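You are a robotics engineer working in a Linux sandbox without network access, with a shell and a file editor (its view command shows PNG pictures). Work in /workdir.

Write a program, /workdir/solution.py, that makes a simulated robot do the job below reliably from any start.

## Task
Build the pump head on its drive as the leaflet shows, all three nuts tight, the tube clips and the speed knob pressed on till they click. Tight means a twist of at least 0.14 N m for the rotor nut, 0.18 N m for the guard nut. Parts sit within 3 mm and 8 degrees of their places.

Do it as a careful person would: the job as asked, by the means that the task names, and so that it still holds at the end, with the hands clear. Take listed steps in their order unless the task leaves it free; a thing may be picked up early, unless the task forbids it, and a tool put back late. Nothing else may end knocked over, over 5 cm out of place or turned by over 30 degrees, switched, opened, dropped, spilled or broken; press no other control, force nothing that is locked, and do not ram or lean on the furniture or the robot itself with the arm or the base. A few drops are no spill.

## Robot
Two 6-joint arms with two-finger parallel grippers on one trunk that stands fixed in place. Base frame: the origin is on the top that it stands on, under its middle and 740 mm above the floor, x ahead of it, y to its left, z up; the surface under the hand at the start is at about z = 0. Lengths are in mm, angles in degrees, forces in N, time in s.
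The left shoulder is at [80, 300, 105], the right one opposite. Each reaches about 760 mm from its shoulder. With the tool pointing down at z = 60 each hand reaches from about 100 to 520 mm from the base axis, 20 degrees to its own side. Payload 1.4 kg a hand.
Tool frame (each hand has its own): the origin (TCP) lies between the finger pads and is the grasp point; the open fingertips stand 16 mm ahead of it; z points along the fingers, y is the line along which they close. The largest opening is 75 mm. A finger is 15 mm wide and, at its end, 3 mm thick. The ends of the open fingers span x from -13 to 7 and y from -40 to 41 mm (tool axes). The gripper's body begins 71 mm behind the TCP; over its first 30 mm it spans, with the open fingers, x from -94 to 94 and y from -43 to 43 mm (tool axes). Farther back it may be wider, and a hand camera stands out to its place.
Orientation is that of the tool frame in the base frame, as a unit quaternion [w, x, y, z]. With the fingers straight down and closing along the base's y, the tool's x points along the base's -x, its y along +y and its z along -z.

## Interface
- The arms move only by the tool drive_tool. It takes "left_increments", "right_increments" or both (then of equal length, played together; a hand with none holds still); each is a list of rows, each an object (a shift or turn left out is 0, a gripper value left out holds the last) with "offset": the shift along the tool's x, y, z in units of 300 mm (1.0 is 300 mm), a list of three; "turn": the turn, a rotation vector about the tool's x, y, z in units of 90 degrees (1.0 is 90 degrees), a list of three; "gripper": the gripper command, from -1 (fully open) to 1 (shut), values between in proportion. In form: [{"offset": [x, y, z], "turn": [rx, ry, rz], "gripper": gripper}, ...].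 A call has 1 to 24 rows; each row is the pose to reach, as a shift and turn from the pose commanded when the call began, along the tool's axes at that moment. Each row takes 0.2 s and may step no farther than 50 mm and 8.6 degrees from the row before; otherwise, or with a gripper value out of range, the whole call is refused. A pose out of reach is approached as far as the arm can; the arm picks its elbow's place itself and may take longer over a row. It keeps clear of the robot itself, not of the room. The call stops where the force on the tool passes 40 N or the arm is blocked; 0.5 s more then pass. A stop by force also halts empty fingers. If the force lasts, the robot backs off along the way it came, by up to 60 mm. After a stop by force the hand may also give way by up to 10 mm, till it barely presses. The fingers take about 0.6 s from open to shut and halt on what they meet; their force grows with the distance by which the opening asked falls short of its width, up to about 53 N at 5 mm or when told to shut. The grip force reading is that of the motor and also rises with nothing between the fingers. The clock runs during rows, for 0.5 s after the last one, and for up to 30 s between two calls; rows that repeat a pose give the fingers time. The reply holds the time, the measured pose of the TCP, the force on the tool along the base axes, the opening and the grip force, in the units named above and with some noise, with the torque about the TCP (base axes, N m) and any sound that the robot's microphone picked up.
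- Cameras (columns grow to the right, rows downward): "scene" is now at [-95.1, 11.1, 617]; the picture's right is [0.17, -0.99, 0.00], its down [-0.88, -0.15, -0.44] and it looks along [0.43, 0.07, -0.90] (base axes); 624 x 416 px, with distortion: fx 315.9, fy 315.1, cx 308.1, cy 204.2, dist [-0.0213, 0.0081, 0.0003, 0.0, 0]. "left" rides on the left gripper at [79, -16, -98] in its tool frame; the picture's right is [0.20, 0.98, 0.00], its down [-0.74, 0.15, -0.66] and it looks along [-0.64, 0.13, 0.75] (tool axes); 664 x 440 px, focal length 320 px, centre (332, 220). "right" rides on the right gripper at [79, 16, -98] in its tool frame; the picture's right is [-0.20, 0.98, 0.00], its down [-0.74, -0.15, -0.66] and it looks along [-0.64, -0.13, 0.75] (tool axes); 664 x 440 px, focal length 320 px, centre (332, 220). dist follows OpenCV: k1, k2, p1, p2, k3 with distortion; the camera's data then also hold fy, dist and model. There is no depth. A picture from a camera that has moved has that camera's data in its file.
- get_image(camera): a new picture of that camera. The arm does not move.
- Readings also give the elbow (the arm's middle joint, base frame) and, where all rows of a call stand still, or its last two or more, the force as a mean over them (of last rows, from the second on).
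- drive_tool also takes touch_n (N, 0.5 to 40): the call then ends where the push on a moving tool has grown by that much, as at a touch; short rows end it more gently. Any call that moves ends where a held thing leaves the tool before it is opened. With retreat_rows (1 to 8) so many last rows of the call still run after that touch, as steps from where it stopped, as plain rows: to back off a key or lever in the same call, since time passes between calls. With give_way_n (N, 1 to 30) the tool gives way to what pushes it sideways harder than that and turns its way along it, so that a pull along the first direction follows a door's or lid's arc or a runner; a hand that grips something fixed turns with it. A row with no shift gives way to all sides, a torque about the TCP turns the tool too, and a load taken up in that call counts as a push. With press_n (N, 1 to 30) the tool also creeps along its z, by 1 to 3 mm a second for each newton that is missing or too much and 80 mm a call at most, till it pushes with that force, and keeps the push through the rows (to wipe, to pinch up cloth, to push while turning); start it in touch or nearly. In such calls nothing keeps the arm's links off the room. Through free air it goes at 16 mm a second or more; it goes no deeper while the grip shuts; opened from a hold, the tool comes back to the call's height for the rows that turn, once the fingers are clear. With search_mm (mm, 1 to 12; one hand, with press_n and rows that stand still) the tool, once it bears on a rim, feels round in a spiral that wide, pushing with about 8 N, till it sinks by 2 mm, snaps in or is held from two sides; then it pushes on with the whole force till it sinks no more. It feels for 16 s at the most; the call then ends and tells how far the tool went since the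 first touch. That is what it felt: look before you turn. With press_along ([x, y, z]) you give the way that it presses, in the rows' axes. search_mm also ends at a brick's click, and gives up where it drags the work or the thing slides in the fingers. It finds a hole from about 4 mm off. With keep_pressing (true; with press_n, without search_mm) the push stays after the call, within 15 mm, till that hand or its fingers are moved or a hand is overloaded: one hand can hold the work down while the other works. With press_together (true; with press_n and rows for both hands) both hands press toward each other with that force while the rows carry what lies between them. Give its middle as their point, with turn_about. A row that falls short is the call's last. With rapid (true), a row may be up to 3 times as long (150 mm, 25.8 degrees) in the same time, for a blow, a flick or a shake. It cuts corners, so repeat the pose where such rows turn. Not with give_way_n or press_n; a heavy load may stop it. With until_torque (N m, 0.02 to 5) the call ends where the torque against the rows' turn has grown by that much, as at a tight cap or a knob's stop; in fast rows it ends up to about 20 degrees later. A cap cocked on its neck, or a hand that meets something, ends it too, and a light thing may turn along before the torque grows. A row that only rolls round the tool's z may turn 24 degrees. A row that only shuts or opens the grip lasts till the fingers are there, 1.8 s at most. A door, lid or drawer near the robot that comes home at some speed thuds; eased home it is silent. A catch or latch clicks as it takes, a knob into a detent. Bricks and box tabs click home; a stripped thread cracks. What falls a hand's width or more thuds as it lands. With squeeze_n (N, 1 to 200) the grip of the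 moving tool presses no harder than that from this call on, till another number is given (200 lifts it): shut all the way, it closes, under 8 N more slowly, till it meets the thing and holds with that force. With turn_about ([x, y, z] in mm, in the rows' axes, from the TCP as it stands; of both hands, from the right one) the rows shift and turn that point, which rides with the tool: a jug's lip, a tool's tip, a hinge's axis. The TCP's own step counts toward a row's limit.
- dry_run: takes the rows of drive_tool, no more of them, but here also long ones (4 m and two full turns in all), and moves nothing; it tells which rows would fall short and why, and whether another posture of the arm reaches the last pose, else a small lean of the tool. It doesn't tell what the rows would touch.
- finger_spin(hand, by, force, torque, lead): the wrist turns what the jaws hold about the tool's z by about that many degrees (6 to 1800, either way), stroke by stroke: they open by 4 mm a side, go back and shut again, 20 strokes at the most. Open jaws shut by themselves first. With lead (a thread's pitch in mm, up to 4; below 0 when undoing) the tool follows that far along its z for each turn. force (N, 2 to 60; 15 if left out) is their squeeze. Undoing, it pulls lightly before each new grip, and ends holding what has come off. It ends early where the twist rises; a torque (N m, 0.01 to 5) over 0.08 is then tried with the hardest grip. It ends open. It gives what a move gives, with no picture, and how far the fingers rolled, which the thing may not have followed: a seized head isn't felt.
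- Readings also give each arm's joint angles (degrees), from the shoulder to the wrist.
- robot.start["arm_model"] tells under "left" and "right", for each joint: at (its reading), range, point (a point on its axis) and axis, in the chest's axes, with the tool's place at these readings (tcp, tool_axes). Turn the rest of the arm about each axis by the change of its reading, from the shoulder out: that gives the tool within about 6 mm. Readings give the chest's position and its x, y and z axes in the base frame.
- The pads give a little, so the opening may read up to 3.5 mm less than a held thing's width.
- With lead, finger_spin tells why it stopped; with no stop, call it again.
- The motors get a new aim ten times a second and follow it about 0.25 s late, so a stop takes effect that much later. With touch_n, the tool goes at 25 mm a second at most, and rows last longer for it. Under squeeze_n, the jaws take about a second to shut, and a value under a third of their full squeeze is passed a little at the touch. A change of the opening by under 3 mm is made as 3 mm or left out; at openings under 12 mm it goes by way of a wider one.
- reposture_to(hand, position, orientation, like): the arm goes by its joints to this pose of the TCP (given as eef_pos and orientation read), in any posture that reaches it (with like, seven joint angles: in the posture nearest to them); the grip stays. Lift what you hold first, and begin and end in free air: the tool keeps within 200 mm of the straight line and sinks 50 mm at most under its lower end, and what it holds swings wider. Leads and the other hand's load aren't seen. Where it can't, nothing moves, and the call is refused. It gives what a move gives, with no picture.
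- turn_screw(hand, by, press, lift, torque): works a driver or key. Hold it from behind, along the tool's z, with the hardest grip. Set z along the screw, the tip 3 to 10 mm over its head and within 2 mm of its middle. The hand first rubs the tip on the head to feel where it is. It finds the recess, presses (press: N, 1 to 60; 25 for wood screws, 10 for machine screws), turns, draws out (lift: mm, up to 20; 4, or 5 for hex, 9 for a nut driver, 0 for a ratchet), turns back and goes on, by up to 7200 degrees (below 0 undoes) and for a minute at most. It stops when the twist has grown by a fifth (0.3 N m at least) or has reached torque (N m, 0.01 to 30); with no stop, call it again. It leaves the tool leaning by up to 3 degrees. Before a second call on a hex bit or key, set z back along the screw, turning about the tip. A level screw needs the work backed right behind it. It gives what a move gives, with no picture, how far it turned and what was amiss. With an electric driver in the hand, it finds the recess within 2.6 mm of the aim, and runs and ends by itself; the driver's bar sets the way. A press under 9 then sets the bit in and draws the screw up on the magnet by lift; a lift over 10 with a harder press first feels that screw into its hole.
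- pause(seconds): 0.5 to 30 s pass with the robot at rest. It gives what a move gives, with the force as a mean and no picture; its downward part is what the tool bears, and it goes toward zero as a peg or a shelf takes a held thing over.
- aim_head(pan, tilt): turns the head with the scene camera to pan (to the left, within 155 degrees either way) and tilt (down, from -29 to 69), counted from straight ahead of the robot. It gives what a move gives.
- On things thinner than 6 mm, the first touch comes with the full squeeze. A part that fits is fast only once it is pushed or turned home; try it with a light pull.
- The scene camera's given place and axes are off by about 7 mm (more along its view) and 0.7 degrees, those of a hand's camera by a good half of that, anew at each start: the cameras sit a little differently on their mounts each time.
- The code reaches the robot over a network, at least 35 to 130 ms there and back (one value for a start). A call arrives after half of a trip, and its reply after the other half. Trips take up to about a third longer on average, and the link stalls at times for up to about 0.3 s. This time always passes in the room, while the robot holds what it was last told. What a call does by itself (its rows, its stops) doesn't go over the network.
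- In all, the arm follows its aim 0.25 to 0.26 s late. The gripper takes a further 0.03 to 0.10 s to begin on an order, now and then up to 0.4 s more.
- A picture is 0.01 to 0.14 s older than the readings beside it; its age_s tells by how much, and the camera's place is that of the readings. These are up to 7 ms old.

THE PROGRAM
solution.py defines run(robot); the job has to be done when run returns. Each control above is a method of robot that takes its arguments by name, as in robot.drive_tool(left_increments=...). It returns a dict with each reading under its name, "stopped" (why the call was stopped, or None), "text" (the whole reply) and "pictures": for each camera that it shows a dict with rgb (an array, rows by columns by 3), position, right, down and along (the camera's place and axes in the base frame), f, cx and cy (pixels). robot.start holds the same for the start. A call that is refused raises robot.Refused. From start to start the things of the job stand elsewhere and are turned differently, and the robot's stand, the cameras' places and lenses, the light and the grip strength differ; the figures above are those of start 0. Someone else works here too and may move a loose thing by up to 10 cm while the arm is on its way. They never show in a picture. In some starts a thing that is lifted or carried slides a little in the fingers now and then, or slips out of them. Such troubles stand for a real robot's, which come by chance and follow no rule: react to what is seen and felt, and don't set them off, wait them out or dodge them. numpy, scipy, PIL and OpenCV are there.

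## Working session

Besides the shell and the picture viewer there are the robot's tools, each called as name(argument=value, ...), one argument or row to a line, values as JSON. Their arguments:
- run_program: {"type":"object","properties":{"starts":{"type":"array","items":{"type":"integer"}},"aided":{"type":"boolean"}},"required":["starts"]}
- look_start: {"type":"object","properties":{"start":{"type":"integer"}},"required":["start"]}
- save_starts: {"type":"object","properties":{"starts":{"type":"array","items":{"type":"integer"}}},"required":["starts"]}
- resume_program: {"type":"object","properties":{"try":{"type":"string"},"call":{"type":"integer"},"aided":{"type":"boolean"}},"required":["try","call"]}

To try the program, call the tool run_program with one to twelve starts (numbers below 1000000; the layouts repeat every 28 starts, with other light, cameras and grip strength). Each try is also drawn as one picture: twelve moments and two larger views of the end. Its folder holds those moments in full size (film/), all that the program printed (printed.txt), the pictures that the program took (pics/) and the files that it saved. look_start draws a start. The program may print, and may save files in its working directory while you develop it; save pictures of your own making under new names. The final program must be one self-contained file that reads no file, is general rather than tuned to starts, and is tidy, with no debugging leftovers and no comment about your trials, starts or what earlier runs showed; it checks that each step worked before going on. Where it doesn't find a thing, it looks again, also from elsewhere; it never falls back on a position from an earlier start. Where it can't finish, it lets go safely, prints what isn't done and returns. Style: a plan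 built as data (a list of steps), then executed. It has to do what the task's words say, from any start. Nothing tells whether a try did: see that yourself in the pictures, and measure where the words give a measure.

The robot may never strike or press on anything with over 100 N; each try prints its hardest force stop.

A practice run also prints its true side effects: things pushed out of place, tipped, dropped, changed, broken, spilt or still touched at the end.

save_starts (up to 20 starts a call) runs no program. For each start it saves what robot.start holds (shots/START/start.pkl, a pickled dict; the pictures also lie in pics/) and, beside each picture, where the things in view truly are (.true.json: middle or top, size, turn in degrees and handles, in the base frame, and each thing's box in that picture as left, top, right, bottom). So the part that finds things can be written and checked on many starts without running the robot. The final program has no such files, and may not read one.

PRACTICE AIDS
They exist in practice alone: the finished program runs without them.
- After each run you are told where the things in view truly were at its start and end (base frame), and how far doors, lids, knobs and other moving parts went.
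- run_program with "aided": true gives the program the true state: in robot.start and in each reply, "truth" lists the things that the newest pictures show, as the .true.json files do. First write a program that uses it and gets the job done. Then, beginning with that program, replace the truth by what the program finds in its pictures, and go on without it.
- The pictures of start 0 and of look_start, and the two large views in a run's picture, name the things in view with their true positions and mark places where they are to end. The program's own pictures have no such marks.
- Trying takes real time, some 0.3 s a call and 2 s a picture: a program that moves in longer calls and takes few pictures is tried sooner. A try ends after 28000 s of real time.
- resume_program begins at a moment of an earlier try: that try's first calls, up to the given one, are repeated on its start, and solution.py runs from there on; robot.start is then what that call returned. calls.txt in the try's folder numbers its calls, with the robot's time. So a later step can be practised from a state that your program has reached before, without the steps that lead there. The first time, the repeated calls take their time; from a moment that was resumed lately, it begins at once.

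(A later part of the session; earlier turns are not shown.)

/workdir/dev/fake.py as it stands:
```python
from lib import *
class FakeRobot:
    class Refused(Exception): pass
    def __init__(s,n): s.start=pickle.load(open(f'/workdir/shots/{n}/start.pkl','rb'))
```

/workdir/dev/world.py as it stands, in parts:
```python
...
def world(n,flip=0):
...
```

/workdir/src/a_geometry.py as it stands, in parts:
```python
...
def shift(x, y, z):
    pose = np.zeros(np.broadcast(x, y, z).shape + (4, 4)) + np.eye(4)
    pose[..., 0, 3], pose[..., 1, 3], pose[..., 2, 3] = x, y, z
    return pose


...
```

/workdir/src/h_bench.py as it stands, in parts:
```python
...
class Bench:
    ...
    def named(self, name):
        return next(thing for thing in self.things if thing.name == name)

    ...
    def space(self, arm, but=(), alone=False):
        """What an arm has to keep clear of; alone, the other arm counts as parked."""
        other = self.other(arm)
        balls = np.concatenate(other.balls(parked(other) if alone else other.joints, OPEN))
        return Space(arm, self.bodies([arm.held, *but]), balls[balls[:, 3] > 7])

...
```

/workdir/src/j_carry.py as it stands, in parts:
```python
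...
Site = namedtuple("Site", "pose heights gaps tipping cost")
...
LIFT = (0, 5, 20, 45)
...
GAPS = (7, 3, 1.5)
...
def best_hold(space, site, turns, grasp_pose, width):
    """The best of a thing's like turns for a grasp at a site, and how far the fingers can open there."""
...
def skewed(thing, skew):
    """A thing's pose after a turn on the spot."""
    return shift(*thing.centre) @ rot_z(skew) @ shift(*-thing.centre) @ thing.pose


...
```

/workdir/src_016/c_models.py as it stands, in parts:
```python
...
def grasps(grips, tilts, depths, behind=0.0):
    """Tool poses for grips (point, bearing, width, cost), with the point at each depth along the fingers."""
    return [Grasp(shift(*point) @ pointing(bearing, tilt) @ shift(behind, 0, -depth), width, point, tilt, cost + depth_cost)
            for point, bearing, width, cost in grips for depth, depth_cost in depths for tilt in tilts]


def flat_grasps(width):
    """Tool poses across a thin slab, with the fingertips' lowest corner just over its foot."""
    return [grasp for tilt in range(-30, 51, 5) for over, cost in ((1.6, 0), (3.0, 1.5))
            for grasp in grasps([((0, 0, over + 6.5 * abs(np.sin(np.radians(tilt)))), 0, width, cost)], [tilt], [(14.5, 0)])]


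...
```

run_program(
  starts=[168,171,176,189,198,202,205,206,210,216,219,222],
  aided=true,
)

```text
start 168: the program ran to its end; ended at 1810 s after 1199 calls; force stops 0; side effects: none; picture: runs/018_start168/film.png
truly, at the start (base frame, mm): pump drive middle [370.0, 55.0, 57.0], turned 92.0 degrees; pump rotor middle [252.0, 237.0, 17.0], turned 157.0 degrees; rotor plate middle [132.0, 216.0, 4.0], turned -118.0 degrees; tube track middle [414.0, 383.0, 19.0], turned 104.0 degrees; rotor guard middle [244.0, 78.0, 14.0], turned -89.0 degrees; roller middle [187.0, 105.0, 9.0], turned -10.0 degrees; roller middle [522.0, -191.0, 9.0], turned 89.0 degrees; roller middle [426.0, -160.0, 23.0], turned -41.0 degrees; rotor nut middle [343.0, -215.0, 22.0], turned 165.0 degrees; guard nut middle [206.0, -164.0, 8.0], turned 5.0 degrees; guard nut middle [420.0, -295.0, 8.0], turned -171.0 degrees; blue tube clip middle [216.0, -213.0, 8.0], turned 39.0 degrees; red tube clip middle [224.0, -76.0, 8.0], turned -7.0 degrees; speed knob middle [200.0, 6.0, 10.0], turned 170.0 degrees; collection tube middle [385.0, -365.0, 42.0], turned -90.0 degrees; collection tube middle [423.0, -365.0, 42.0], turned -90.0 degrees
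truly, at the end (base frame, mm): pump drive middle [370.0, 55.0, 57.0], turned 92.0 degrees; pump rotor middle [361.0, 27.0, 72.0], turned -91.0 degrees; rotor plate middle [361.0, 27.0, 86.0], turned -91.0 degrees; tube track middle [352.0, 27.0, 74.0], turned 91.0 degrees; rotor guard middle [361.0, 27.0, 96.0], turned -89.0 degrees; roller middle [343.0, 10.0, 72.0], turned -67.0 degrees; rotor nut middle [361.0, 27.0, 99.0], turned 151.0 degrees; guard nut middle [363.0, -37.0, 108.0], turned -75.0 degrees; guard nut middle [359.0, 91.0, 108.0], turned -168.0 degrees; blue tube clip middle [423.0, 3.0, 72.0], turned -89.0 degrees; red tube clip middle [422.0, 55.0, 72.0], turned 91.0 degrees; speed knob middle [408.0, 141.0, 65.0], turned -71.0 degrees; collection tube middle [309.0, -365.0, 42.0], turned -90.0 degrees; collection tube middle [347.0, -365.0, 42.0], turned -90.0 degrees; manifold lid middle [243.0, -590.0, 15.0], turned -90.0 degrees; collection tube middle [385.0, -365.0, 42.0], turned -90.0 degrees
rotor: done
roller 1: done
roller 2: done
roller 3: done
roller 4: the fingers came down on something near the roller 4
roller 4: done
plate: the plate has slipped out of the fingers
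plate: no grasp brings the plate to its seat
plate: done
rotor nut: done
track: done
blue clip: done
red clip: done
guard: done
guard nut 1: done
guard nut 2: done
knob: done
The pump head is built.

start 171: the program ran to its end; ended at 1830 s after 1299 calls; force stops 0; side effects: none; picture: runs/018_start171/film.png
truly, at the start (base frame, mm): pump drive middle [360.0, 110.0, 57.0], turned -89.0 degrees; pump rotor middle [426.0, 285.0, 17.0], turned 19.0 degrees; rotor plate middle [383.0, 515.0, 4.0], turned -82.0 degrees; tube track middle [231.0, 332.0, 19.0], turned -76.0 degrees; rotor guard middle [229.0, 145.0, 14.0], turned -88.0 degrees; roller middle [159.0, 86.0, 9.0], turned -120.0 degrees; roller middle [427.0, -284.0, 9.0], turned -154.0 degrees; roller middle [227.0, -184.0, 9.0], turned -118.0 degrees; roller middle [253.0, -59.0, 9.0], turned -86.0 degrees; rotor nut middle [470.0, -193.0, 22.0], turned -125.0 degrees; guard nut middle [545.0, -194.0, 8.0], turned 79.0 degrees; guard nut middle [375.0, -49.0, 8.0], turned 140.0 degrees; blue tube clip middle [161.0, -144.0, 8.0], turned 150.0 degrees; red tube clip middle [478.0, -255.0, 8.0], turned -70.0 degrees; speed knob middle [493.0, -45.0, 13.0], turned -4.0 degrees; collection tube middle [385.0, -365.0, 42.0], turned -90.0 degrees
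truly, at the end (base frame, mm): pump drive middle [360.0, 110.0, 57.0], turned -89.0 degrees; pump rotor middle [370.0, 138.0, 72.0], turned 0.0 degrees; rotor plate middle [369.0, 138.0, 86.0], turned 180.0 degrees; tube track middle [378.0, 138.0, 74.0], turned -90.0 degrees; rotor guard middle [370.0, 138.0, 96.0], turned -89.0 degrees; roller middle [352.0, 155.0, 72.0], turned -136.0 degrees; roller middle [352.0, 120.0, 72.0], turned -141.0 degrees; rotor nut middle [370.0, 138.0, 99.0], turned 176.0 degrees; guard nut middle [371.0, 74.0, 108.0], turned -13.0 degrees; guard nut middle [369.0, 202.0, 108.0], turned 104.0 degrees; blue tube clip middle [307.0, 163.0, 72.0], turned 90.0 degrees; red tube clip middle [308.0, 111.0, 72.0], turned 90.0 degrees; speed knob middle [321.0, 25.0, 65.0], turned -64.0 degrees; collection tube middle [309.0, -365.0, 42.0], turned -90.0 degrees; collection tube middle [347.0, -365.0, 42.0], turned -90.0 degrees; manifold lid middle [243.0, -590.0, 15.0], turned -90.0 degrees
rotor: done
roller 1: done
roller 2: done
roller 3: done
roller 4: done
plate: done
rotor nut: done
track: done
blue clip: done
red clip: done
guard: done
guard nut 1: the guard nut 1 was not found
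guard nut 1: done
guard nut 2: done
knob: the knob is nowhere to be seen
knob: done
The pump head is built.

start 176: the program ran to its end; ended at 1334 s after 905 calls; force stops 0; side effects: none; picture: runs/018_start176/film.png
truly, at the start (base frame, mm): pump drive middle [365.0, 115.0, 57.0], turned -88.0 degrees; pump rotor middle [180.0, 243.0, 17.0], turned 27.0 degrees; rotor plate middle [247.0, 358.0, 4.0], turned 50.0 degrees; tube track middle [404.0, 330.0, 19.0], turned -168.0 degrees; rotor guard middle [215.0, 113.0, 14.0], turned -83.0 degrees; roller middle [243.0, -96.0, 9.0], turned 83.0 degrees; roller middle [353.0, -289.0, 9.0], turned -180.0 degrees; roller middle [534.0, -157.0, 9.0], turned 72.0 degrees; roller middle [492.0, -229.0, 9.0], turned -40.0 degrees; rotor nut middle [183.0, -20.0, 8.0], turned 159.0 degrees; guard nut middle [366.0, -70.0, 8.0], turned -173.0 degrees; guard nut middle [189.0, -145.0, 8.0], turned -51.0 degrees; blue tube clip middle [270.0, -41.0, 8.0], turned -1.0 degrees; red tube clip middle [191.0, -78.0, 8.0], turned -77.0 degrees; speed knob middle [474.0, 39.0, 10.0], turned 177.0 degrees; collection tube middle [385.0, -365.0, 42.0], turned -90.0 degrees
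truly, at the end (base frame, mm): pump drive middle [365.0, 115.0, 57.0], turned -88.0 degrees; pump rotor middle [374.0, 142.0, 72.0], turned -1.0 degrees; rotor plate middle [374.0, 142.0, 86.0], turned -1.0 degrees; tube track middle [383.0, 142.0, 74.0], turned -89.0 degrees; rotor guard middle [374.0, 142.0, 96.0], turned -89.0 degrees; roller middle [357.0, 160.0, 72.0], turned 22.0 degrees; roller middle [357.0, 125.0, 72.0], turned 163.0 degrees; rotor nut middle [374.0, 142.0, 99.0], turned -154.0 degrees; guard nut middle [376.0, 78.0, 108.0], turned -171.0 degrees; guard nut middle [372.0, 206.0, 108.0], turned -71.0 degrees; blue tube clip middle [312.0, 166.0, 72.0], turned 92.0 degrees; red tube clip middle [313.0, 115.0, 72.0], turned 91.0 degrees; speed knob middle [328.0, 29.0, 65.0], turned 73.0 degrees; collection tube middle [309.0, -365.0, 42.0], turned -90.0 degrees; collection tube middle [347.0, -365.0, 42.0], turned -90.0 degrees; manifold lid middle [243.0, -590.0, 15.0], turned -90.0 degrees
rotor: done
roller 1: done
roller 2: done
roller 3: done
roller 4: done
plate: done
rotor nut: done
track: the track has moved
track: done
blue clip: done
red clip: done
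guard: done
guard nut 1: done
guard nut 2: done
knob: done
The pump head is built.

start 189: the program ran to its end; ended at 1343 s after 820 calls; force stops 0; side effects: none; picture: runs/018_start189/film.png
truly, at the start (base frame, mm): pump drive middle [384.0, 140.0, 57.0], turned 74.0 degrees; pump rotor middle [168.0, 321.0, 17.0], turned 98.0 degrees; tube track middle [483.0, 398.0, 19.0], turned -25.0 degrees; rotor guard middle [236.0, 125.0, 14.0], turned -90.0 degrees; roller middle [362.0, -175.0, 23.0], turned 64.0 degrees; roller middle [288.0, -306.0, 9.0], turned -56.0 degrees; roller middle [465.0, -262.0, 10.0], turned -3.0 degrees; roller middle [335.0, -96.0, 9.0], turned -164.0 degrees; rotor nut middle [245.0, -24.0, 8.0], turned 126.0 degrees; guard nut middle [206.0, -126.0, 8.0], turned -38.0 degrees; guard nut middle [411.0, -276.0, 8.0], turned 18.0 degrees; blue tube clip middle [612.0, -179.0, 8.0], turned -54.0 degrees; red tube clip middle [247.0, -209.0, 8.0], turned -38.0 degrees; speed knob middle [519.0, -245.0, 10.0], turned 134.0 degrees; collection tube middle [385.0, -365.0, 42.0], turned -90.0 degrees; collection tube middle [423.0, -365.0, 42.0], turned -90.0 degrees
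truly, at the end (base frame, mm): pump drive middle [384.0, 140.0, 57.0], turned 74.0 degrees; rotor plate middle [262.0, 451.0, 4.0], turned 12.0 degrees; tube track middle [483.0, 398.0, 19.0], turned -25.0 degrees; rotor guard middle [236.0, 125.0, 14.0], turned -90.0 degrees; roller middle [362.0, -175.0, 23.0], turned 64.0 degrees; roller middle [288.0, -306.0, 9.0], turned -56.0 degrees; roller middle [465.0, -262.0, 10.0], turned -3.0 degrees; roller middle [335.0, -96.0, 9.0], turned -164.0 degrees; rotor nut middle [245.0, -24.0, 8.0], turned 126.0 degrees; guard nut middle [206.0, -126.0, 8.0], turned -38.0 degrees; guard nut middle [411.0, -276.0, 8.0], turned 18.0 degrees; blue tube clip middle [612.0, -179.0, 8.0], turned -54.0 degrees; red tube clip middle [247.0, -209.0, 8.0], turned -38.0 degrees; speed knob middle [519.0, -245.0, 10.0], turned 134.0 degrees; collection tube middle [309.0, -365.0, 42.0], turned -90.0 degrees; collection tube middle [347.0, -365.0, 42.0], turned -90.0 degrees
rotor: the rotor is nowhere to be seen
rotor: the rotor is nowhere to be seen
rotor: the rotor is nowhere to be seen
rotor: the rotor is nowhere to be seen
rotor: the rotor is nowhere to be seen
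rotor: the rotor is nowhere to be seen
rotor: the rotor is nowhere to be seen
rotor: the rotor is nowhere to be seen
rotor: the rotor is nowhere to be seen
rotor: the rotor is nowhere to be seen
rotor: the rotor is nowhere to be seen
rotor: the rotor is nowhere to be seen
Not done: rotor, roller 1, roller 2, roller 3, roller 4, plate, rotor nut, track, blue clip, red clip, guard, guard nut 1, guard nut 2, knob

start 198: the program ran to its end; ended at 1622 s after 1076 calls; force stops 0; side effects: none; picture: runs/018_start198/film.png
truly, at the start (base frame, mm): pump drive middle [347.0, 50.0, 57.0], turned -90.0 degrees; pump rotor middle [413.0, 227.0, 17.0], turned 19.0 degrees; rotor plate middle [240.0, 225.0, 4.0], turned 23.0 degrees; tube track middle [329.0, 441.0, 19.0], turned -113.0 degrees; rotor guard middle [202.0, 80.0, 14.0], turned -97.0 degrees; roller middle [463.0, 26.0, 9.0], turned 15.0 degrees; roller middle [499.0, -166.0, 9.0], turned -75.0 degrees; roller middle [272.0, -237.0, 9.0], turned 167.0 degrees; roller middle [545.0, -210.0, 9.0], turned 18.0 degrees; rotor nut middle [414.0, -269.0, 8.0], turned 113.0 degrees; guard nut middle [274.0, -286.0, 8.0], turned 106.0 degrees; guard nut middle [220.0, -213.0, 8.0], turned -120.0 degrees; blue tube clip middle [163.0, -35.0, 8.0], turned 105.0 degrees; red tube clip middle [341.0, -306.0, 8.0], turned 33.0 degrees; speed knob middle [199.0, -83.0, 10.0], turned 131.0 degrees; collection tube middle [385.0, -365.0, 42.0], turned -90.0 degrees
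truly, at the end (base frame, mm): pump drive middle [347.0, 50.0, 57.0], turned -90.0 degrees; pump rotor middle [357.0, 78.0, 72.0], turned 86.0 degrees; rotor plate middle [357.0, 77.0, 86.0], turned -4.0 degrees; tube track middle [366.0, 77.0, 74.0], turned -90.0 degrees; rotor guard middle [357.0, 78.0, 96.0], turned -90.0 degrees; roller middle [339.0, 61.0, 72.0], turned 52.0 degrees; roller middle [341.0, 97.0, 72.0], turned 61.0 degrees; rotor nut middle [357.0, 78.0, 99.0], turned -112.0 degrees; guard nut middle [357.0, 14.0, 108.0], turned 64.0 degrees; guard nut middle [357.0, 142.0, 108.0], turned 172.0 degrees; blue tube clip middle [295.0, 104.0, 72.0], turned 91.0 degrees; red tube clip middle [295.0, 52.0, 72.0], turned 89.0 degrees; speed knob middle [307.0, -34.0, 65.0], turned 145.0 degrees; collection tube middle [309.0, -365.0, 42.0], turned -90.0 degrees; collection tube middle [347.0, -365.0, 42.0], turned -90.0 degrees; manifold lid middle [243.0, -590.0, 15.0], turned -90.0 degrees
rotor: done
roller 1: done
roller 2: done
roller 3: done
roller 4: done
plate: done
rotor nut: done
track: done
blue clip: done
red clip: done
guard: done
guard nut 1: done
guard nut 2: done
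knob: done
The pump head is built.

start 202: the program ran to its end; ended at 1704 s after 1141 calls; force stops 0; side effects: none; picture: runs/018_start202/film.png
truly, at the start (base frame, mm): pump drive middle [365.0, 73.0, 57.0], turned -90.0 degrees; pump rotor middle [377.0, 252.0, 17.0], turned 75.0 degrees; rotor plate middle [159.0, 140.0, 4.0], turned -1.0 degrees; tube track middle [309.0, 376.0, 19.0], turned 82.0 degrees; rotor guard middle [236.0, 83.0, 14.0], turned -90.0 degrees; roller middle [423.0, -142.0, 23.0], turned -53.0 degrees; roller middle [465.0, 103.0, 9.0], turned 124.0 degrees; roller middle [198.0, -183.0, 9.0], turned 58.0 degrees; roller middle [552.0, -178.0, 9.0], turned 32.0 degrees; rotor nut middle [209.0, -79.0, 8.0], turned -98.0 degrees; guard nut middle [331.0, -269.0, 8.0], turned -17.0 degrees; guard nut middle [414.0, -196.0, 22.0], turned 163.0 degrees; blue tube clip middle [451.0, -298.0, 8.0], turned 95.0 degrees; red tube clip middle [179.0, -28.0, 8.0], turned -154.0 degrees; speed knob middle [356.0, -133.0, 24.0], turned -172.0 degrees; collection tube middle [385.0, -365.0, 42.0], turned -90.0 degrees
truly, at the end (base frame, mm): pump drive middle [365.0, 72.0, 57.0], turned -90.0 degrees; pump rotor middle [375.0, 100.0, 72.0], turned 178.0 degrees; rotor plate middle [374.0, 100.0, 86.0], turned 88.0 degrees; tube track middle [384.0, 99.0, 74.0], turned -90.0 degrees; rotor guard middle [375.0, 99.0, 96.0], turned -90.0 degrees; roller middle [357.0, 83.0, 72.0], turned 32.0 degrees; roller middle [392.0, 81.0, 72.0], turned 83.0 degrees; roller middle [358.0, 118.0, 72.0], turned -45.0 degrees; rotor nut middle [375.0, 100.0, 99.0], turned -23.0 degrees; guard nut middle [375.0, 164.0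, 108.0], turned -50.0 degrees; guard nut middle [375.0, 36.0, 108.0], turned 100.0 degrees; blue tube clip middle [313.0, 126.0, 72.0], turned 93.0 degrees; red tube clip middle [313.0, 74.0, 72.0], turned 88.0 degrees; speed knob middle [325.0, -12.0, 65.0], turned 143.0 degrees; collection tube middle [309.0, -365.0, 42.0], turned -90.0 degrees; manifold lid middle [243.0, -590.0, 15.0], turned -90.0 degrees
rotor: done
roller 1: done
roller 2: done
roller 3: done
roller 4: done
plate: the plate has moved
plate: done
rotor nut: done
track: done
blue clip: done
red clip: done
guard: done
guard nut 1: done
guard nut 2: done
knob: done
The pump head is built.

start 205: the program ran to its end; ended at 1589 s after 1081 calls; force stops 0; side effects: none; picture: runs/018_start205/film.png
truly, at the start (base frame, mm): pump drive middle [365.0, 73.0, 57.0], turned -90.0 degrees; pump rotor middle [151.0, 154.0, 17.0], turned 96.0 degrees; rotor plate middle [365.0, 480.0, 4.0], turned 105.0 degrees; tube track middle [487.0, 438.0, 19.0], turned -112.0 degrees; rotor guard middle [198.0, 6.0, 14.0], turned -93.0 degrees; roller middle [276.0, -102.0, 9.0], turned 95.0 degrees; roller middle [378.0, -272.0, 9.0], turned 99.0 degrees; roller middle [439.0, -191.0, 23.0], turned 31.0 degrees; roller middle [191.0, -132.0, 9.0], turned 123.0 degrees; rotor nut middle [473.0, -3.0, 8.0], turned -21.0 degrees; guard nut middle [239.0, -163.0, 8.0], turned 159.0 degrees; guard nut middle [257.0, -255.0, 8.0], turned -74.0 degrees; blue tube clip middle [407.0, -72.0, 8.0], turned 118.0 degrees; red tube clip middle [323.0, -287.0, 8.0], turned 85.0 degrees; speed knob middle [502.0, -164.0, 10.0], turned -164.0 degrees; collection tube middle [385.0, -365.0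, 42.0], turned -90.0 degrees
truly, at the end (base frame, mm): pump drive middle [365.0, 72.0, 57.0], turned -90.0 degrees; pump rotor middle [375.0, 100.0, 72.0], turned 90.0 degrees; rotor plate middle [375.0, 99.0, 86.0], turned 0.0 degrees; tube track middle [384.0, 99.0, 74.0], turned -90.0 degrees; rotor guard middle [375.0, 99.0, 96.0], turned -90.0 degrees; roller middle [358.0, 117.0, 72.0], turned 80.0 degrees; roller middle [358.0, 82.0, 72.0], turned -170.0 degrees; rotor nut middle [375.0, 100.0, 99.0], turned 10.0 degrees; guard nut middle [375.0, 36.0, 108.0], turned 178.0 degrees; guard nut middle [375.0, 164.0, 108.0], turned -92.0 degrees; blue tube clip middle [313.0, 126.0, 72.0], turned 90.0 degrees; red tube clip middle [313.0, 74.0, 72.0], turned 89.0 degrees; speed knob middle [325.0, -12.0, 65.0], turned -134.0 degrees; collection tube middle [309.0, -365.0, 42.0], turned -90.0 degrees; manifold lid middle [243.0, -590.0, 15.0], turned -90.0 degrees; collection tube middle [347.0, -365.0, 42.0], turned -90.0 degrees
rotor: done
roller 1: done
roller 2: done
roller 3: done
roller 4: done
plate: done
rotor nut: done
track: done
blue clip: done
red clip: done
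guard: done
guard nut 1: done
guard nut 2: done
knob: done
The pump head is built.

start 206: the program ran to its end; ended at 1761 s after 1133 calls; force stops 0; side effects: none; picture: runs/018_start206/film.png
truly, at the start (base frame, mm): pump drive middle [383.0, 51.0, 57.0], turned -90.0 degrees; pump rotor middle [281.0, 242.0, 17.0], turned 79.0 degrees; rotor plate middle [331.0, 319.0, 4.0], turned -79.0 degrees; tube track middle [603.0, 363.0, 19.0], turned 74.0 degrees; rotor guard middle [217.0, 61.0, 14.0], turned -82.0 degrees; roller middle [350.0, -191.0, 23.0], turned 92.0 degrees; roller middle [485.0, -270.0, 9.0], turned 138.0 degrees; roller middle [175.0, -116.0, 9.0], turned 163.0 degrees; roller middle [349.0, -88.0, 10.0], turned 0.0 degrees; rotor nut middle [164.0, 98.0, 8.0], turned 44.0 degrees; guard nut middle [264.0, -80.0, 8.0], turned 68.0 degrees; guard nut middle [325.0, -304.0, 8.0], turned -92.0 degrees; blue tube clip middle [245.0, -142.0, 8.0], turned 100.0 degrees; red tube clip middle [198.0, -202.0, 8.0], turned -136.0 degrees; speed knob middle [408.0, -117.0, 24.0], turned 111.0 degrees; collection tube middle [385.0, -365.0, 42.0], turned -90.0 degrees
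truly, at the end (base frame, mm): pump drive middle [383.0, 51.0, 57.0], turned -90.0 degrees; pump rotor middle [393.0, 78.0, 72.0], turned 180.0 degrees; rotor plate middle [393.0, 78.0, 86.0], turned 0.0 degrees; tube track middle [402.0, 78.0, 74.0], turned -90.0 degrees; rotor guard middle [393.0, 78.0, 96.0], turned -90.0 degrees; roller middle [411.0, 60.0, 72.0], turned 92.0 degrees; roller middle [376.0, 60.0, 72.0], turned -102.0 degrees; roller middle [376.0, 96.0, 72.0], turned 99.0 degrees; rotor nut middle [393.0, 78.0, 99.0], turned 174.0 degrees; guard nut middle [393.0, 14.0, 108.0], turned -1.0 degrees; guard nut middle [393.0, 142.0, 108.0], turned -71.0 degrees; blue tube clip middle [331.0, 104.0, 72.0], turned 88.0 degrees; red tube clip middle [331.0, 52.0, 72.0], turned 89.0 degrees; speed knob middle [343.0, -34.0, 65.0], turned 80.0 degrees; collection tube middle [309.0, -365.0, 42.0], turned -90.0 degrees; collection tube middle [347.0, -365.0, 42.0], turned -90.0 degrees
rotor: done
roller 1: done
roller 2: done
roller 3: done
roller 4: done
plate: done
rotor nut: done
track: done
blue clip: done
red clip: the red clip did not go onto its seat
red clip: done
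guard: done
guard nut 1: done
guard nut 2: done
knob: done
The pump head is built.

start 210: the program ran to its end; ended at 1784 s after 1219 calls; force stops 0; side effects: none; picture: runs/018_start210/film.png
truly, at the start (base frame, mm): pump drive middle [365.0, -27.0, 57.0], turned -90.0 degrees; pump rotor middle [243.0, 136.0, 17.0], turned 9.0 degrees; rotor plate middle [369.0, 161.0, 4.0], turned -70.0 degrees; tube track middle [475.0, 342.0, 19.0], turned 126.0 degrees; rotor guard middle [225.0, 1.0, 14.0], turned -94.0 degrees; roller middle [199.0, -253.0, 9.0], turned -157.0 degrees; roller middle [277.0, -48.0, 9.0], turned -153.0 degrees; roller middle [233.0, -202.0, 9.0], turned 174.0 degrees; roller middle [475.0, -152.0, 9.0], turned -112.0 degrees; rotor nut middle [214.0, -332.0, 8.0], turned 98.0 degrees; guard nut middle [204.0, -150.0, 8.0], turned 106.0 degrees; guard nut middle [533.0, -323.0, 8.0], turned 145.0 degrees; blue tube clip middle [416.0, -165.0, 8.0], turned -38.0 degrees; red tube clip middle [478.0, -397.0, 8.0], turned 126.0 degrees; speed knob middle [325.0, -369.0, 10.0], turned -121.0 degrees; peg board middle [385.0, -275.0, 11.0], turned -90.0 degrees
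truly, at the end (base frame, mm): pump drive middle [365.0, -27.0, 57.0], turned -90.0 degrees; pump rotor middle [375.0, 0.0, 72.0], turned -2.0 degrees; rotor plate middle [375.0, 0.0, 86.0], turned -91.0 degrees; tube track middle [383.0, 0.0, 74.0], turned -90.0 degrees; rotor guard middle [374.0, 1.0, 96.0], turned -90.0 degrees; roller middle [392.0, -19.0, 72.0], turned 162.0 degrees; roller middle [358.0, 18.0, 72.0], turned -172.0 degrees; roller middle [356.0, -17.0, 72.0], turned -144.0 degrees; rotor nut middle [375.0, 0.0, 99.0], turned 175.0 degrees; guard nut middle [375.0, 64.0, 108.0], turned 24.0 degrees; guard nut middle [375.0, -64.0, 108.0], turned 165.0 degrees; blue tube clip middle [313.0, 26.0, 72.0], turned 89.0 degrees; red tube clip middle [313.0, -26.0, 72.0], turned 90.0 degrees; speed knob middle [325.0, -112.0, 65.0], turned 14.0 degrees; collection tube middle [309.0, -465.0, 42.0], turned -90.0 degrees; collection tube middle [347.0, -465.0, 42.0], turned -90.0 degrees
rotor: done
roller 1: done
roller 2: done
roller 3: done
roller 4: the roller 4 was not found
roller 4: done
plate: done
rotor nut: done
track: done
blue clip: done
red clip: done
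guard: done
guard nut 1: done
guard nut 2: done
knob: done
The pump head is built.

start 216: the program ran to its end; ended at 1411 s after 1032 calls; force stops 0; side effects: none; picture: runs/018_start216/film.png
truly, at the start (base frame, mm): pump drive middle [366.0, -46.0, 57.0], turned -90.0 degrees; pump rotor middle [315.0, 207.0, 17.0], turned -178.0 degrees; rotor plate middle [421.0, 125.0, 4.0], turned -94.0 degrees; tube track middle [378.0, 330.0, 19.0], turned -30.0 degrees; rotor guard middle [221.0, -39.0, 14.0], turned -102.0 degrees; roller middle [258.0, -252.0, 10.0], turned -98.0 degrees; roller middle [256.0, 87.0, 9.0], turned 15.0 degrees; roller middle [541.0, -295.0, 9.0], turned 20.0 degrees; roller middle [231.0, -337.0, 9.0], turned -119.0 degrees; rotor nut middle [173.0, -156.0, 8.0], turned -11.0 degrees; guard nut middle [139.0, -16.0, 8.0], turned -127.0 degrees; guard nut middle [413.0, -389.0, 8.0], turned -174.0 degrees; blue tube clip middle [470.0, -141.0, 8.0], turned 94.0 degrees; red tube clip middle [232.0, -265.0, 8.0], turned 177.0 degrees; speed knob middle [184.0, -232.0, 10.0], turned 97.0 degrees; peg board middle [385.0, -275.0, 11.0], turned -90.0 degrees
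truly, at the end (base frame, mm): pump drive middle [366.0, -46.0, 57.0], turned -90.0 degrees; pump rotor middle [376.0, -18.0, 72.0], turned -87.0 degrees; rotor plate middle [376.0, -18.0, 86.0], turned -177.0 degrees; tube track middle [384.0, -18.0, 74.0], turned -90.0 degrees; rotor guard middle [376.0, -18.0, 96.0], turned -90.0 degrees; roller middle [357.0, -2.0, 72.0], turned 49.0 degrees; roller middle [359.0, -37.0, 72.0], turned 96.0 degrees; rotor nut middle [376.0, -18.0, 99.0], turned 4.0 degrees; guard nut middle [375.0, 46.0, 108.0], turned -179.0 degrees; guard nut middle [376.0, -82.0, 108.0], turned 112.0 degrees; blue tube clip middle [313.0, 8.0, 72.0], turned 91.0 degrees; red tube clip middle [314.0, -44.0, 72.0], turned 91.0 degrees; speed knob middle [326.0, -130.0, 65.0], turned 66.0 degrees; collection tube middle [309.0, -465.0, 42.0], turned -90.0 degrees; collection tube middle [347.0, -465.0, 42.0], turned -90.0 degrees; collection tube middle [385.0, -465.0, 42.0], turned -90.0 degrees
rotor: done
roller 1: done
roller 2: done
roller 3: done
roller 4: done
plate: done
rotor nut: done
track: done
blue clip: done
red clip: done
guard: done
guard nut 1: done
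guard nut 2: done
knob: done
The pump head is built.

start 219: the program ran to its end; ended at 1464 s after 971 calls; force stops 0; side effects: none; picture: runs/018_start219/film.png
truly, at the start (base frame, mm): pump drive middle [376.0, -121.0, 57.0], turned -93.0 degrees; pump rotor middle [95.0, -97.0, 17.0], turned 92.0 degrees; rotor plate middle [399.0, 49.0, 4.0], turned -120.0 degrees; tube track middle [472.0, 247.0, 19.0], turned -8.0 degrees; rotor guard middle [238.0, -115.0, 14.0], turned -89.0 degrees; roller middle [198.0, -364.0, 9.0], turned 77.0 degrees; roller middle [313.0, -290.0, 9.0], turned -72.0 degrees; roller middle [374.0, -437.0, 23.0], turned 141.0 degrees; roller middle [263.0, -394.0, 9.0], turned 123.0 degrees; rotor nut middle [449.0, -277.0, 8.0], turned -88.0 degrees; guard nut middle [475.0, -369.0, 22.0], turned 118.0 degrees; guard nut middle [192.0, -285.0, 8.0], turned -105.0 degrees; blue tube clip middle [162.0, -232.0, 8.0], turned 3.0 degrees; red tube clip middle [132.0, -162.0, 8.0], turned -22.0 degrees; speed knob middle [470.0, -462.0, 10.0], turned -85.0 degrees; peg board middle [385.0, -375.0, 11.0], turned -90.0 degrees
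truly, at the end (base frame, mm): pump drive middle [376.0, -121.0, 57.0], turned -93.0 degrees; pump rotor middle [388.0, -94.0, 72.0], turned 89.0 degrees; rotor plate middle [388.0, -95.0, 86.0], turned 180.0 degrees; tube track middle [396.0, -95.0, 74.0], turned -93.0 degrees; rotor guard middle [388.0, -94.0, 96.0], turned -93.0 degrees; roller middle [370.0, -112.0, 72.0], turned 86.0 degrees; roller middle [405.0, -113.0, 72.0], turned 171.0 degrees; roller middle [370.0, -76.0, 72.0], turned -25.0 degrees; rotor nut middle [387.0, -94.0, 99.0], turned 25.0 degrees; guard nut middle [384.0, -158.0, 108.0], turned 69.0 degrees; guard nut middle [391.0, -30.0, 108.0], turned -79.0 degrees; blue tube clip middle [327.0, -65.0, 72.0], turned 87.0 degrees; red tube clip middle [324.0, -117.0, 72.0], turned 87.0 degrees; speed knob middle [331.0, -203.0, 65.0], turned -74.0 degrees; purple connector middle [221.0, 549.0, 7.0], turned -6.0 degrees; yellow connector middle [259.0, 549.0, 7.0], turned -6.0 degrees
rotor: done
roller 1: done
roller 2: done
roller 3: done
roller 4: done
plate: done
rotor nut: done
track: done
blue clip: done
red clip: done
guard: done
guard nut 1: done
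guard nut 2: done
knob: done
The pump head is built.

start 222: the program ran to its end; ended at 1466 s after 1005 calls; force stops 0; side effects: none; picture: runs/018_start222/film.png
truly, at the start (base frame, mm): pump drive middle [357.0, -32.0, 57.0], turned -85.0 degrees; pump rotor middle [419.0, 150.0, 17.0], turned -61.0 degrees; rotor plate middle [247.0, 152.0, 4.0], turned 135.0 degrees; tube track middle [448.0, 274.0, 19.0], turned -165.0 degrees; rotor guard middle [196.0, -46.0, 14.0], turned -69.0 degrees; roller middle [332.0, -325.0, 23.0], turned -179.0 degrees; roller middle [204.0, -143.0, 9.0], turned 118.0 degrees; roller middle [158.0, -69.0, 9.0], turned -38.0 degrees; roller middle [223.0, -290.0, 9.0], turned -94.0 degrees; rotor nut middle [465.0, -213.0, 22.0], turned -162.0 degrees; guard nut middle [266.0, -234.0, 8.0], turned -173.0 degrees; guard nut middle [362.0, -208.0, 22.0], turned -110.0 degrees; red tube clip middle [315.0, -181.0, 8.0], turned -177.0 degrees; speed knob middle [432.0, -368.0, 10.0], turned 107.0 degrees; peg board middle [385.0, -275.0, 11.0], turned -90.0 degrees; collection tube middle [385.0, -465.0, 42.0], turned -90.0 degrees
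truly, at the end (base frame, mm): pump drive middle [357.0, -32.0, 57.0], turned -85.0 degrees; pump rotor middle [364.0, -4.0, 72.0], turned -177.0 degrees; rotor plate middle [365.0, -4.0, 86.0], turned -177.0 degrees; tube track middle [373.0, -3.0, 74.0], turned -85.0 degrees; rotor guard middle [364.0, -3.0, 96.0], turned -85.0 degrees; roller middle [346.0, 13.0, 72.0], turned -94.0 degrees; roller middle [348.0, -22.0, 72.0], turned 90.0 degrees; rotor nut middle [364.0, -4.0, 99.0], turned -128.0 degrees; guard nut middle [370.0, -67.0, 108.0], turned 177.0 degrees; guard nut middle [359.0, 60.0, 108.0], turned -47.0 degrees; blue tube clip middle [300.0, 17.0, 72.0], turned 95.0 degrees; red tube clip middle [305.0, -35.0, 72.0], turned 95.0 degrees; speed knob middle [324.0, -119.0, 65.0], turned 156.0 degrees; collection tube middle [309.0, -465.0, 42.0], turned -90.0 degrees; collection tube middle [347.0, -465.0, 42.0], turned -90.0 degrees; collection tube middle [385.0, -465.0, 42.0], turned -90.0 degrees
rotor: done
roller 1: done
roller 2: done
roller 3: done
roller 4: done
plate: done
rotor nut: done
track: the track has moved
track: done
blue clip: done
red clip: done
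guard: done
guard nut 1: done
guard nut 2: done
knob: done
The pump head is built.
```

```bash
cd /workdir; grep -v "  see " runs/018_start189/notes.txt | cut -c1-200 | head -50
```

```text
[7 t11 p3]    search drive:391,146 leaflet:584,90 board:392,-165 rack:396,-351 rotor:175,323 roller 1:299,-293 roller 2:346,-86 roller 3:373,-164 roller 4:475,-247 plate:268,458 rotor nut:255,-14 trac
[36 t57 p12]    search rotor:172,323 roller 1:296,-300 roller 2:343,-92 roller 3:370,-170 roller 4:480,-256 plate:269,458 rotor nut:250,-21 track:488,406 blue clip:MISSING red clip:250,-202 guard:238,
[40 t69 p13]    identify rotor True [('rotor', 0.72, 0.61, 1.0, 0)] None [169.9 326.3  17.1] tilt 1.0
[40 t69 p13] cost 89.0
[40 t69 p13] leg left (13.5, (0, 0, 20), -25, 16.5) -20 9.0 0 [371.24 120.53  55.  ]
[54 t94 p15] closed in [ 1.41 -0.47  0.5   0.27  0.34  0.11] [-0.1, 0.7, 1.0]
[62 t105 p16] set down [ 1.38 -0.33 -0.89  0.41  0.14  0.21] [1.1, 0.0, -0.2]
[67 t111 p17]    identify rotor False [('rotor', 0.3, 0.2, 0.9, 0)] None [128.9 110.1  18.4] tilt 0.0
[70 t116 p18]    identify rotor False [('rotor', 0.21, 0.15, 0.9, 0)] None [128.7 111.   17.7] tilt 0.0
[75 t127 p19]    identify rotor False [('rotor', 0.08, 0.07, 0.99, 0)] None [128.7 111.   17.7] tilt 0.0
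[78 t133 p20]    search rotor:MISSING roller 1:296,-301 roller 2:342,-92 roller 3:370,-170 roller 4:480,-259 plate:265,455 rotor nut:250,-21 track:488,405 blue clip:MISSING red clip:250,-202 guard:241
[81 t142 p21]    search rotor:MISSING blue clip:MISSING
[84 t147 p22]    search rotor:MISSING blue clip:MISSING
[87 t151 p23]    search rotor:MISSING blue clip:MISSING
[92 t160 p24]    search rotor:MISSING blue clip:MISSING
[95 t165 p25]    search rotor:MISSING blue clip:MISSING
[98 t168 p26]    search rotor:MISSING blue clip:MISSING
[101 t171 p27]    search rotor:MISSING blue clip:MISSING
[107 t181 p28]    search rotor:MISSING blue clip:MISSING
[113 t191 p29]    search rotor:MISSING blue clip:MISSING
[116 t194 p30]    search rotor:MISSING blue clip:MISSING
[119 t198 p31]    search rotor:MISSING blue clip:MISSING
[124 t207 p32]    search rotor:MISSING blue clip:MISSING
[124 t207 p32] SETBACK the rotor is nowhere to be seen 
[127 t215 p32] REPLY drive_tool {'heard': 'thud'}
[128 t215 p33]    search rotor:MISSING roller 1:296,-302 roller 2:343,-92 roller 3:370,-171 roller 4:480,-259 plate:265,456 rotor nut:250,-21 track:488,406 blue clip:MISSING red clip:250,-203 guard:24
[131 t221 p34]    search rotor:MISSING blue clip:MISSING
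[136 t229 p35]    search rotor:MISSING blue clip:MISSING
[141 t238 p36]    search rotor:MISSING blue clip:MISSING
[146 t247 p37]    search rotor:MISSING blue clip:MISSING
[151 t255 p38]    search rotor:MISSING blue clip:MISSING
[155 t263 p39]    search rotor:MISSING blue clip:MISSING
[161 t276 p40]    search rotor:MISSING blue clip:MISSING
[164 t279 p41]    search rotor:MISSING blue clip:MISSING
[167 t282 p42]    search rotor:MISSING blue clip:MISSING
[170 t285 p43]    search rotor:MISSING blue clip:MISSING
[173 t289 p44]    search rotor:MISSING blue clip:MISSING
[176 t292 p45]    search rotor:MISSING blue clip:MISSING
[176 t292 p45] SETBACK the rotor is nowhere to be seen 
[180 t298 p46]    search rotor:MISSING roller 1:296,-301 roller 2:343,-92 roller 3:370,-170 roller 4:481,-259 plate:264,454 rotor nut:250,-21 track:488,405 blue clip:MISSING red clip:250,-202 guard:24
[183 t304 p47]    search rotor:MISSING blue clip:MISSING
[189 t315 p48]    search rotor:MISSING blue clip:MISSING
[192 t318 p49]    search rotor:MISSING blue clip:MISSING
[195 t320 p50]    search rotor:MISSING blue clip:MISSING
[198 t324 p51]    search rotor:MISSING blue clip:MISSING
[203 t332 p52]    search rotor:MISSING blue clip:MISSING
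[208 t339 p53]    search rotor:MISSING blue clip:602,-179
[211 t343 p54]    search rotor:MISSING
[216 t352 p55]    search rotor:MISSING
[221 t361 p56]    search rotor:MISSING
```

```bash
cd /workdir && python - <<'EOF'
import cv2,numpy as np
ims=[cv2.resize(cv2.imread(f'runs/018_start189/o{k:03d}.jpg'),(664,440)) for k in (15,16,17,18,20,33)]
cv2.imwrite('dev/v.png',np.vstack([np.hstack(ims[:3]),np.hstack(ims[3:])]))
EOF
sed -n '/p15\] closed/,/p17\]/p' runs/018_start189/notes.txt | cut -c1-200
```

```text
[54 t94 p15] closed in [ 1.41 -0.47  0.5   0.27  0.34  0.11] [-0.1, 0.7, 1.0]
[57 t96 p16]    see l rotor True 0.74 0.76 [-0.3  0.2  1.  -0.4 -1.4 13.5]
[62 t105 p16] set down [ 1.38 -0.33 -0.89  0.41  0.14  0.21] [1.1, 0.0, -0.2]
[67 t111 p17]    identify rotor False [('rotor', 0.3, 0.2, 0.9, 0)] None [128.9 110.1  18.4] tilt 0.0
```

View /workdir/dev/v.png

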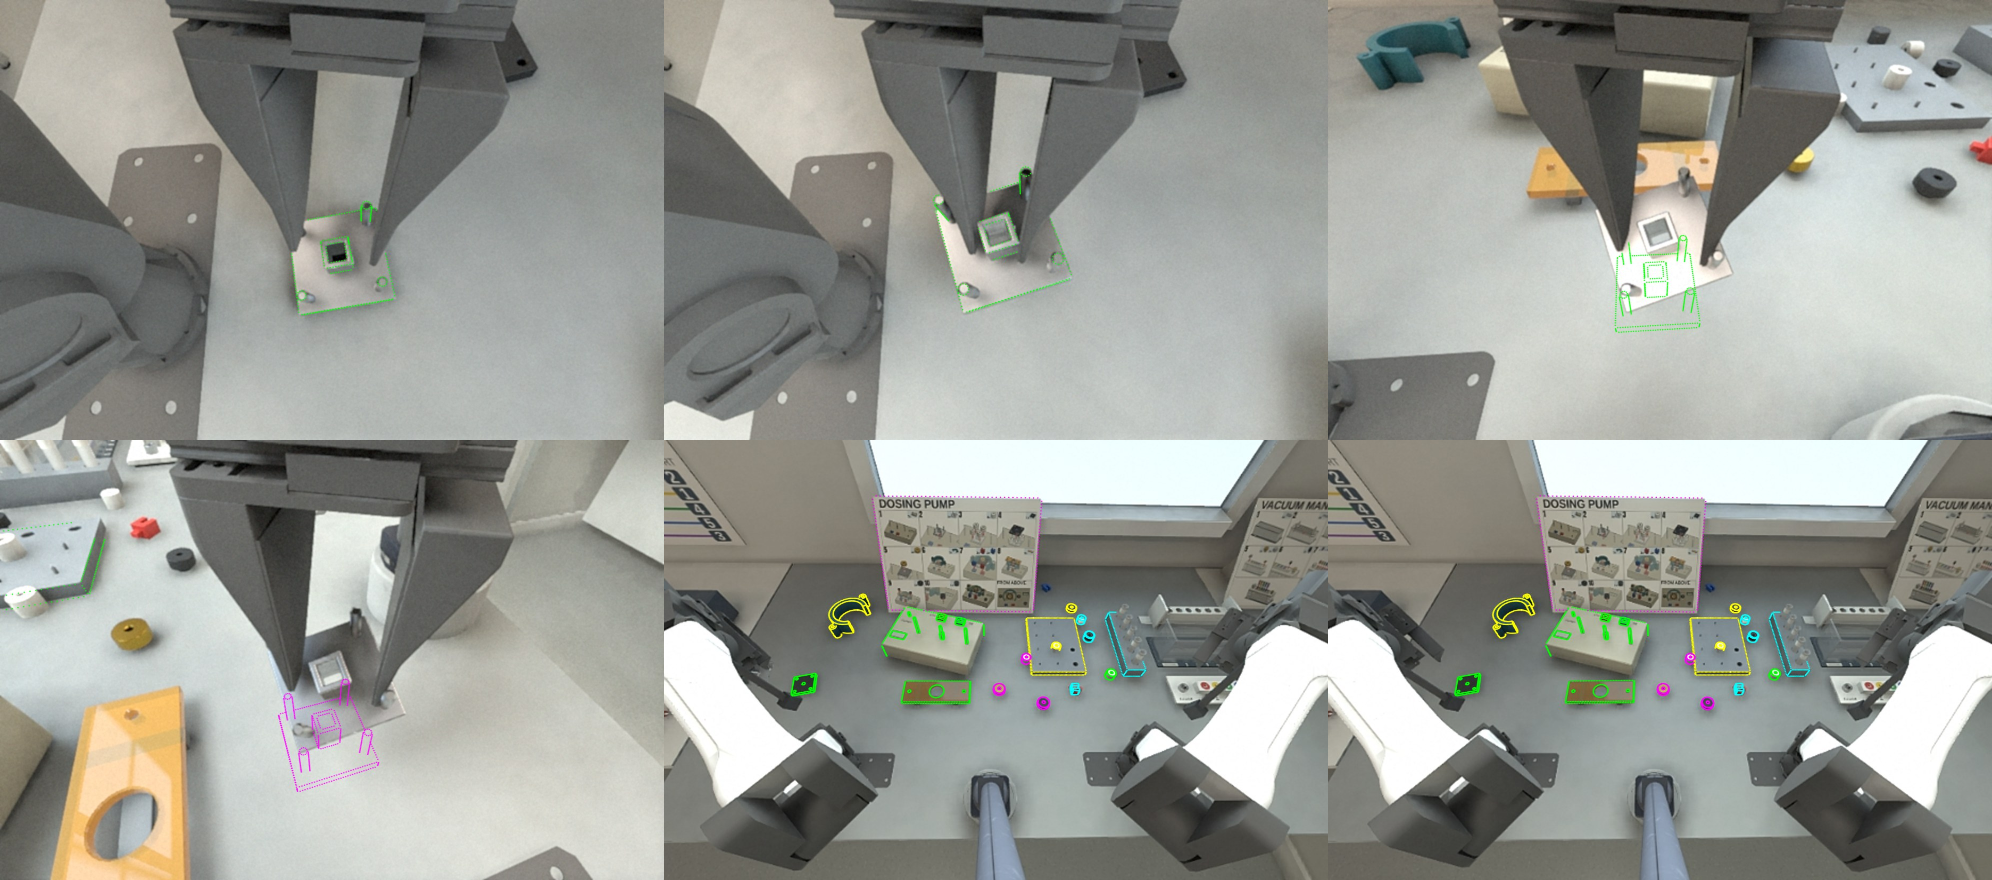

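```bash
cd /workdir/dev && grep -h "leg" ../runs/018_start219/notes.txt | head -2; grep -h "leg .*(13.5" ../runs/01[568]*/notes.txt | cut -c1-120; cat > t_pin.py <<'EOF'
from world import *
b=world(21); t=b.named('rotor'); arm=b.arms[0]; sp=b.space(arm,[t],alone=True)
steep=range(-30,61,5)
sets={'flat':flat_grasps(50),'hub':grasps([((0,0,20),0,13.5,15)],steep,((6,0),(9,1.5),(12,4))),
 'pair':grasps([((x,0,27),0,41,0) for x in (-18,18)],steep,((6,0),(9,1.5))),
 'diag':grasps([((0,0,27),45,56,0)],steep,((6,0),(9,1.5))),
 'pin':grasps([((18,18,28),a,5,0) for a in range(0,360,30)],steep,((6,0),))}
for dx in (0,-15,15):
  for name,gs in sets.items():
    out=[]
    for skew in (0,10,-10,20,-20,30,-30,40,-40) if name!='pin' else (0,):
        site=Site(shift(dx,0,0)@skewed(t,skew),LIFT,GAPS,0,0)
        c=[best_hold(sp,site,t.kind.turns,g.pose,g.width).cost for g in gs]; i=np.argmin(c)
        out.append(f'{skew}:{c[i]:.0f}/t{gs[i].tilt}' if np.isfinite(c[i]) else f'{skew}:-')
    print(dx,name,*out)
EOF
python t_pin.py
```

```text
[40 t66 p13] leg right (50, (0, 0, np.float64(4.682323793166384)), 15, 1.5) 0 7 0 [387.33 -92.88  55.  ]
[70 t106 p19] leg right (22, (0, 0, 10), 10, 1.5) 0 7 0 [ 367.87 -109.58   63.  ]
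[51 t73 p14] leg right (13.5, (0, 0, 20), 50, 16.5) 0 7 0 [375.43  50.22  55.  ]
[39 t63 p13] leg left (13.5, (0, 0, 20), -30, 19) -20 9.0 0 [369.73 117.88  55.  ]
[66 t104 p16] leg left (13.5, (0, 0, 20), -30, 19) 20 9.0 0 [368.97 117.59  55.  ]
[94 t148 p19] leg left (13.5, (0, 0, 20), -25, 16.5) -20 9.0 0 [368.68 117.27  55.  ]
[155 t239 p32] leg left (13.5, (0, 0, 20), -30, 19) 20 9.0 0 [368.49 117.35  55.  ]
[183 t284 p35] leg left (13.5, (0, 0, 20), -30, 19) -20 9.0 0 [368.58 117.38  55.  ]
[239 t375 p41] leg left (13.5, (0, 0, 20), -30, 19) 20 9.0 0 [368.55 117.41  55.  ]
[40 t69 p13] leg left (13.5, (0, 0, 20), -25, 16.5) -20 9.0 0 [371.24 120.53  55.  ]
0 flat 0:- 10:80/t-30 -10:18/t-30 20:14/t-30 -20:9/t-30 30:7/t-20 -30:5/t-15 40:2/t0 -40:2/t-5
0 hub 0:- 10:78/t-30 -10:10/t-30 20:7/t-25 -20:5/t-20 30:5/t-15 -30:3/t-15 40:1/t0 -40:2/t-10
0 pair 0:19/t-30 10:12/t-20 -10:7/t-20 20:4/t-10 -20:2/t-5 30:1/t0 -30:1/t0 40:0/t10 -40:0/t5
0 diag 0:2/t-5 10:6/t-20 -10:3/t-10 20:17/t-30 -20:14/t-30 30:- -30:- 40:- -40:-
0 pin 0:0/t10
-15 flat 0:- 10:- -10:- 20:- -20:131/t-30 30:- -30:15/t-30 40:10/t-20 -40:7/t-25
-15 hub 0:- 10:- -10:- 20:- -20:15/t-30 30:- -30:8/t-25 40:8/t-15 -40:5/t-20
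-15 pair 0:- 10:- -10:73/t-30 20:27/t-30 -20:11/t-30 30:13/t-30 -30:4/t-10 40:3/t-10 -40:1/t-5
-15 diag 0:12/t-25 10:70/t-30 -10:47/t-30 20:- -20:- 30:- -30:- 40:- -40:-
-15 pin 0:1/t0
15 flat 0:6/t-20 10:4/t-10 -10:3/t-5 20:2/t-5 -20:2/t0 30:2/t0 -30:2/t5 40:1/t10 -40:1/t5
15 hub 0:6/t-20 10:3/t-10 -10:2/t-10 20:1/t-5 -20:1/t-5 30:1/t0 -30:1/t0 40:0/t10 -40:0/t5
15 pair 0:2/t-5 10:1/t0 -10:1/t0 20:0/t5 -20:0/t10 30:0/t10 -30:0/t10 40:0/t10 -40:0/t10
15 diag 0:0/t5 10:1/t5 -10:0/t10 20:2/t-5 -20:2/t-10 30:7/t-5 -30:8/t-10 40:11/t-10 -40:13/t-5
15 pin 0:0/t10
```

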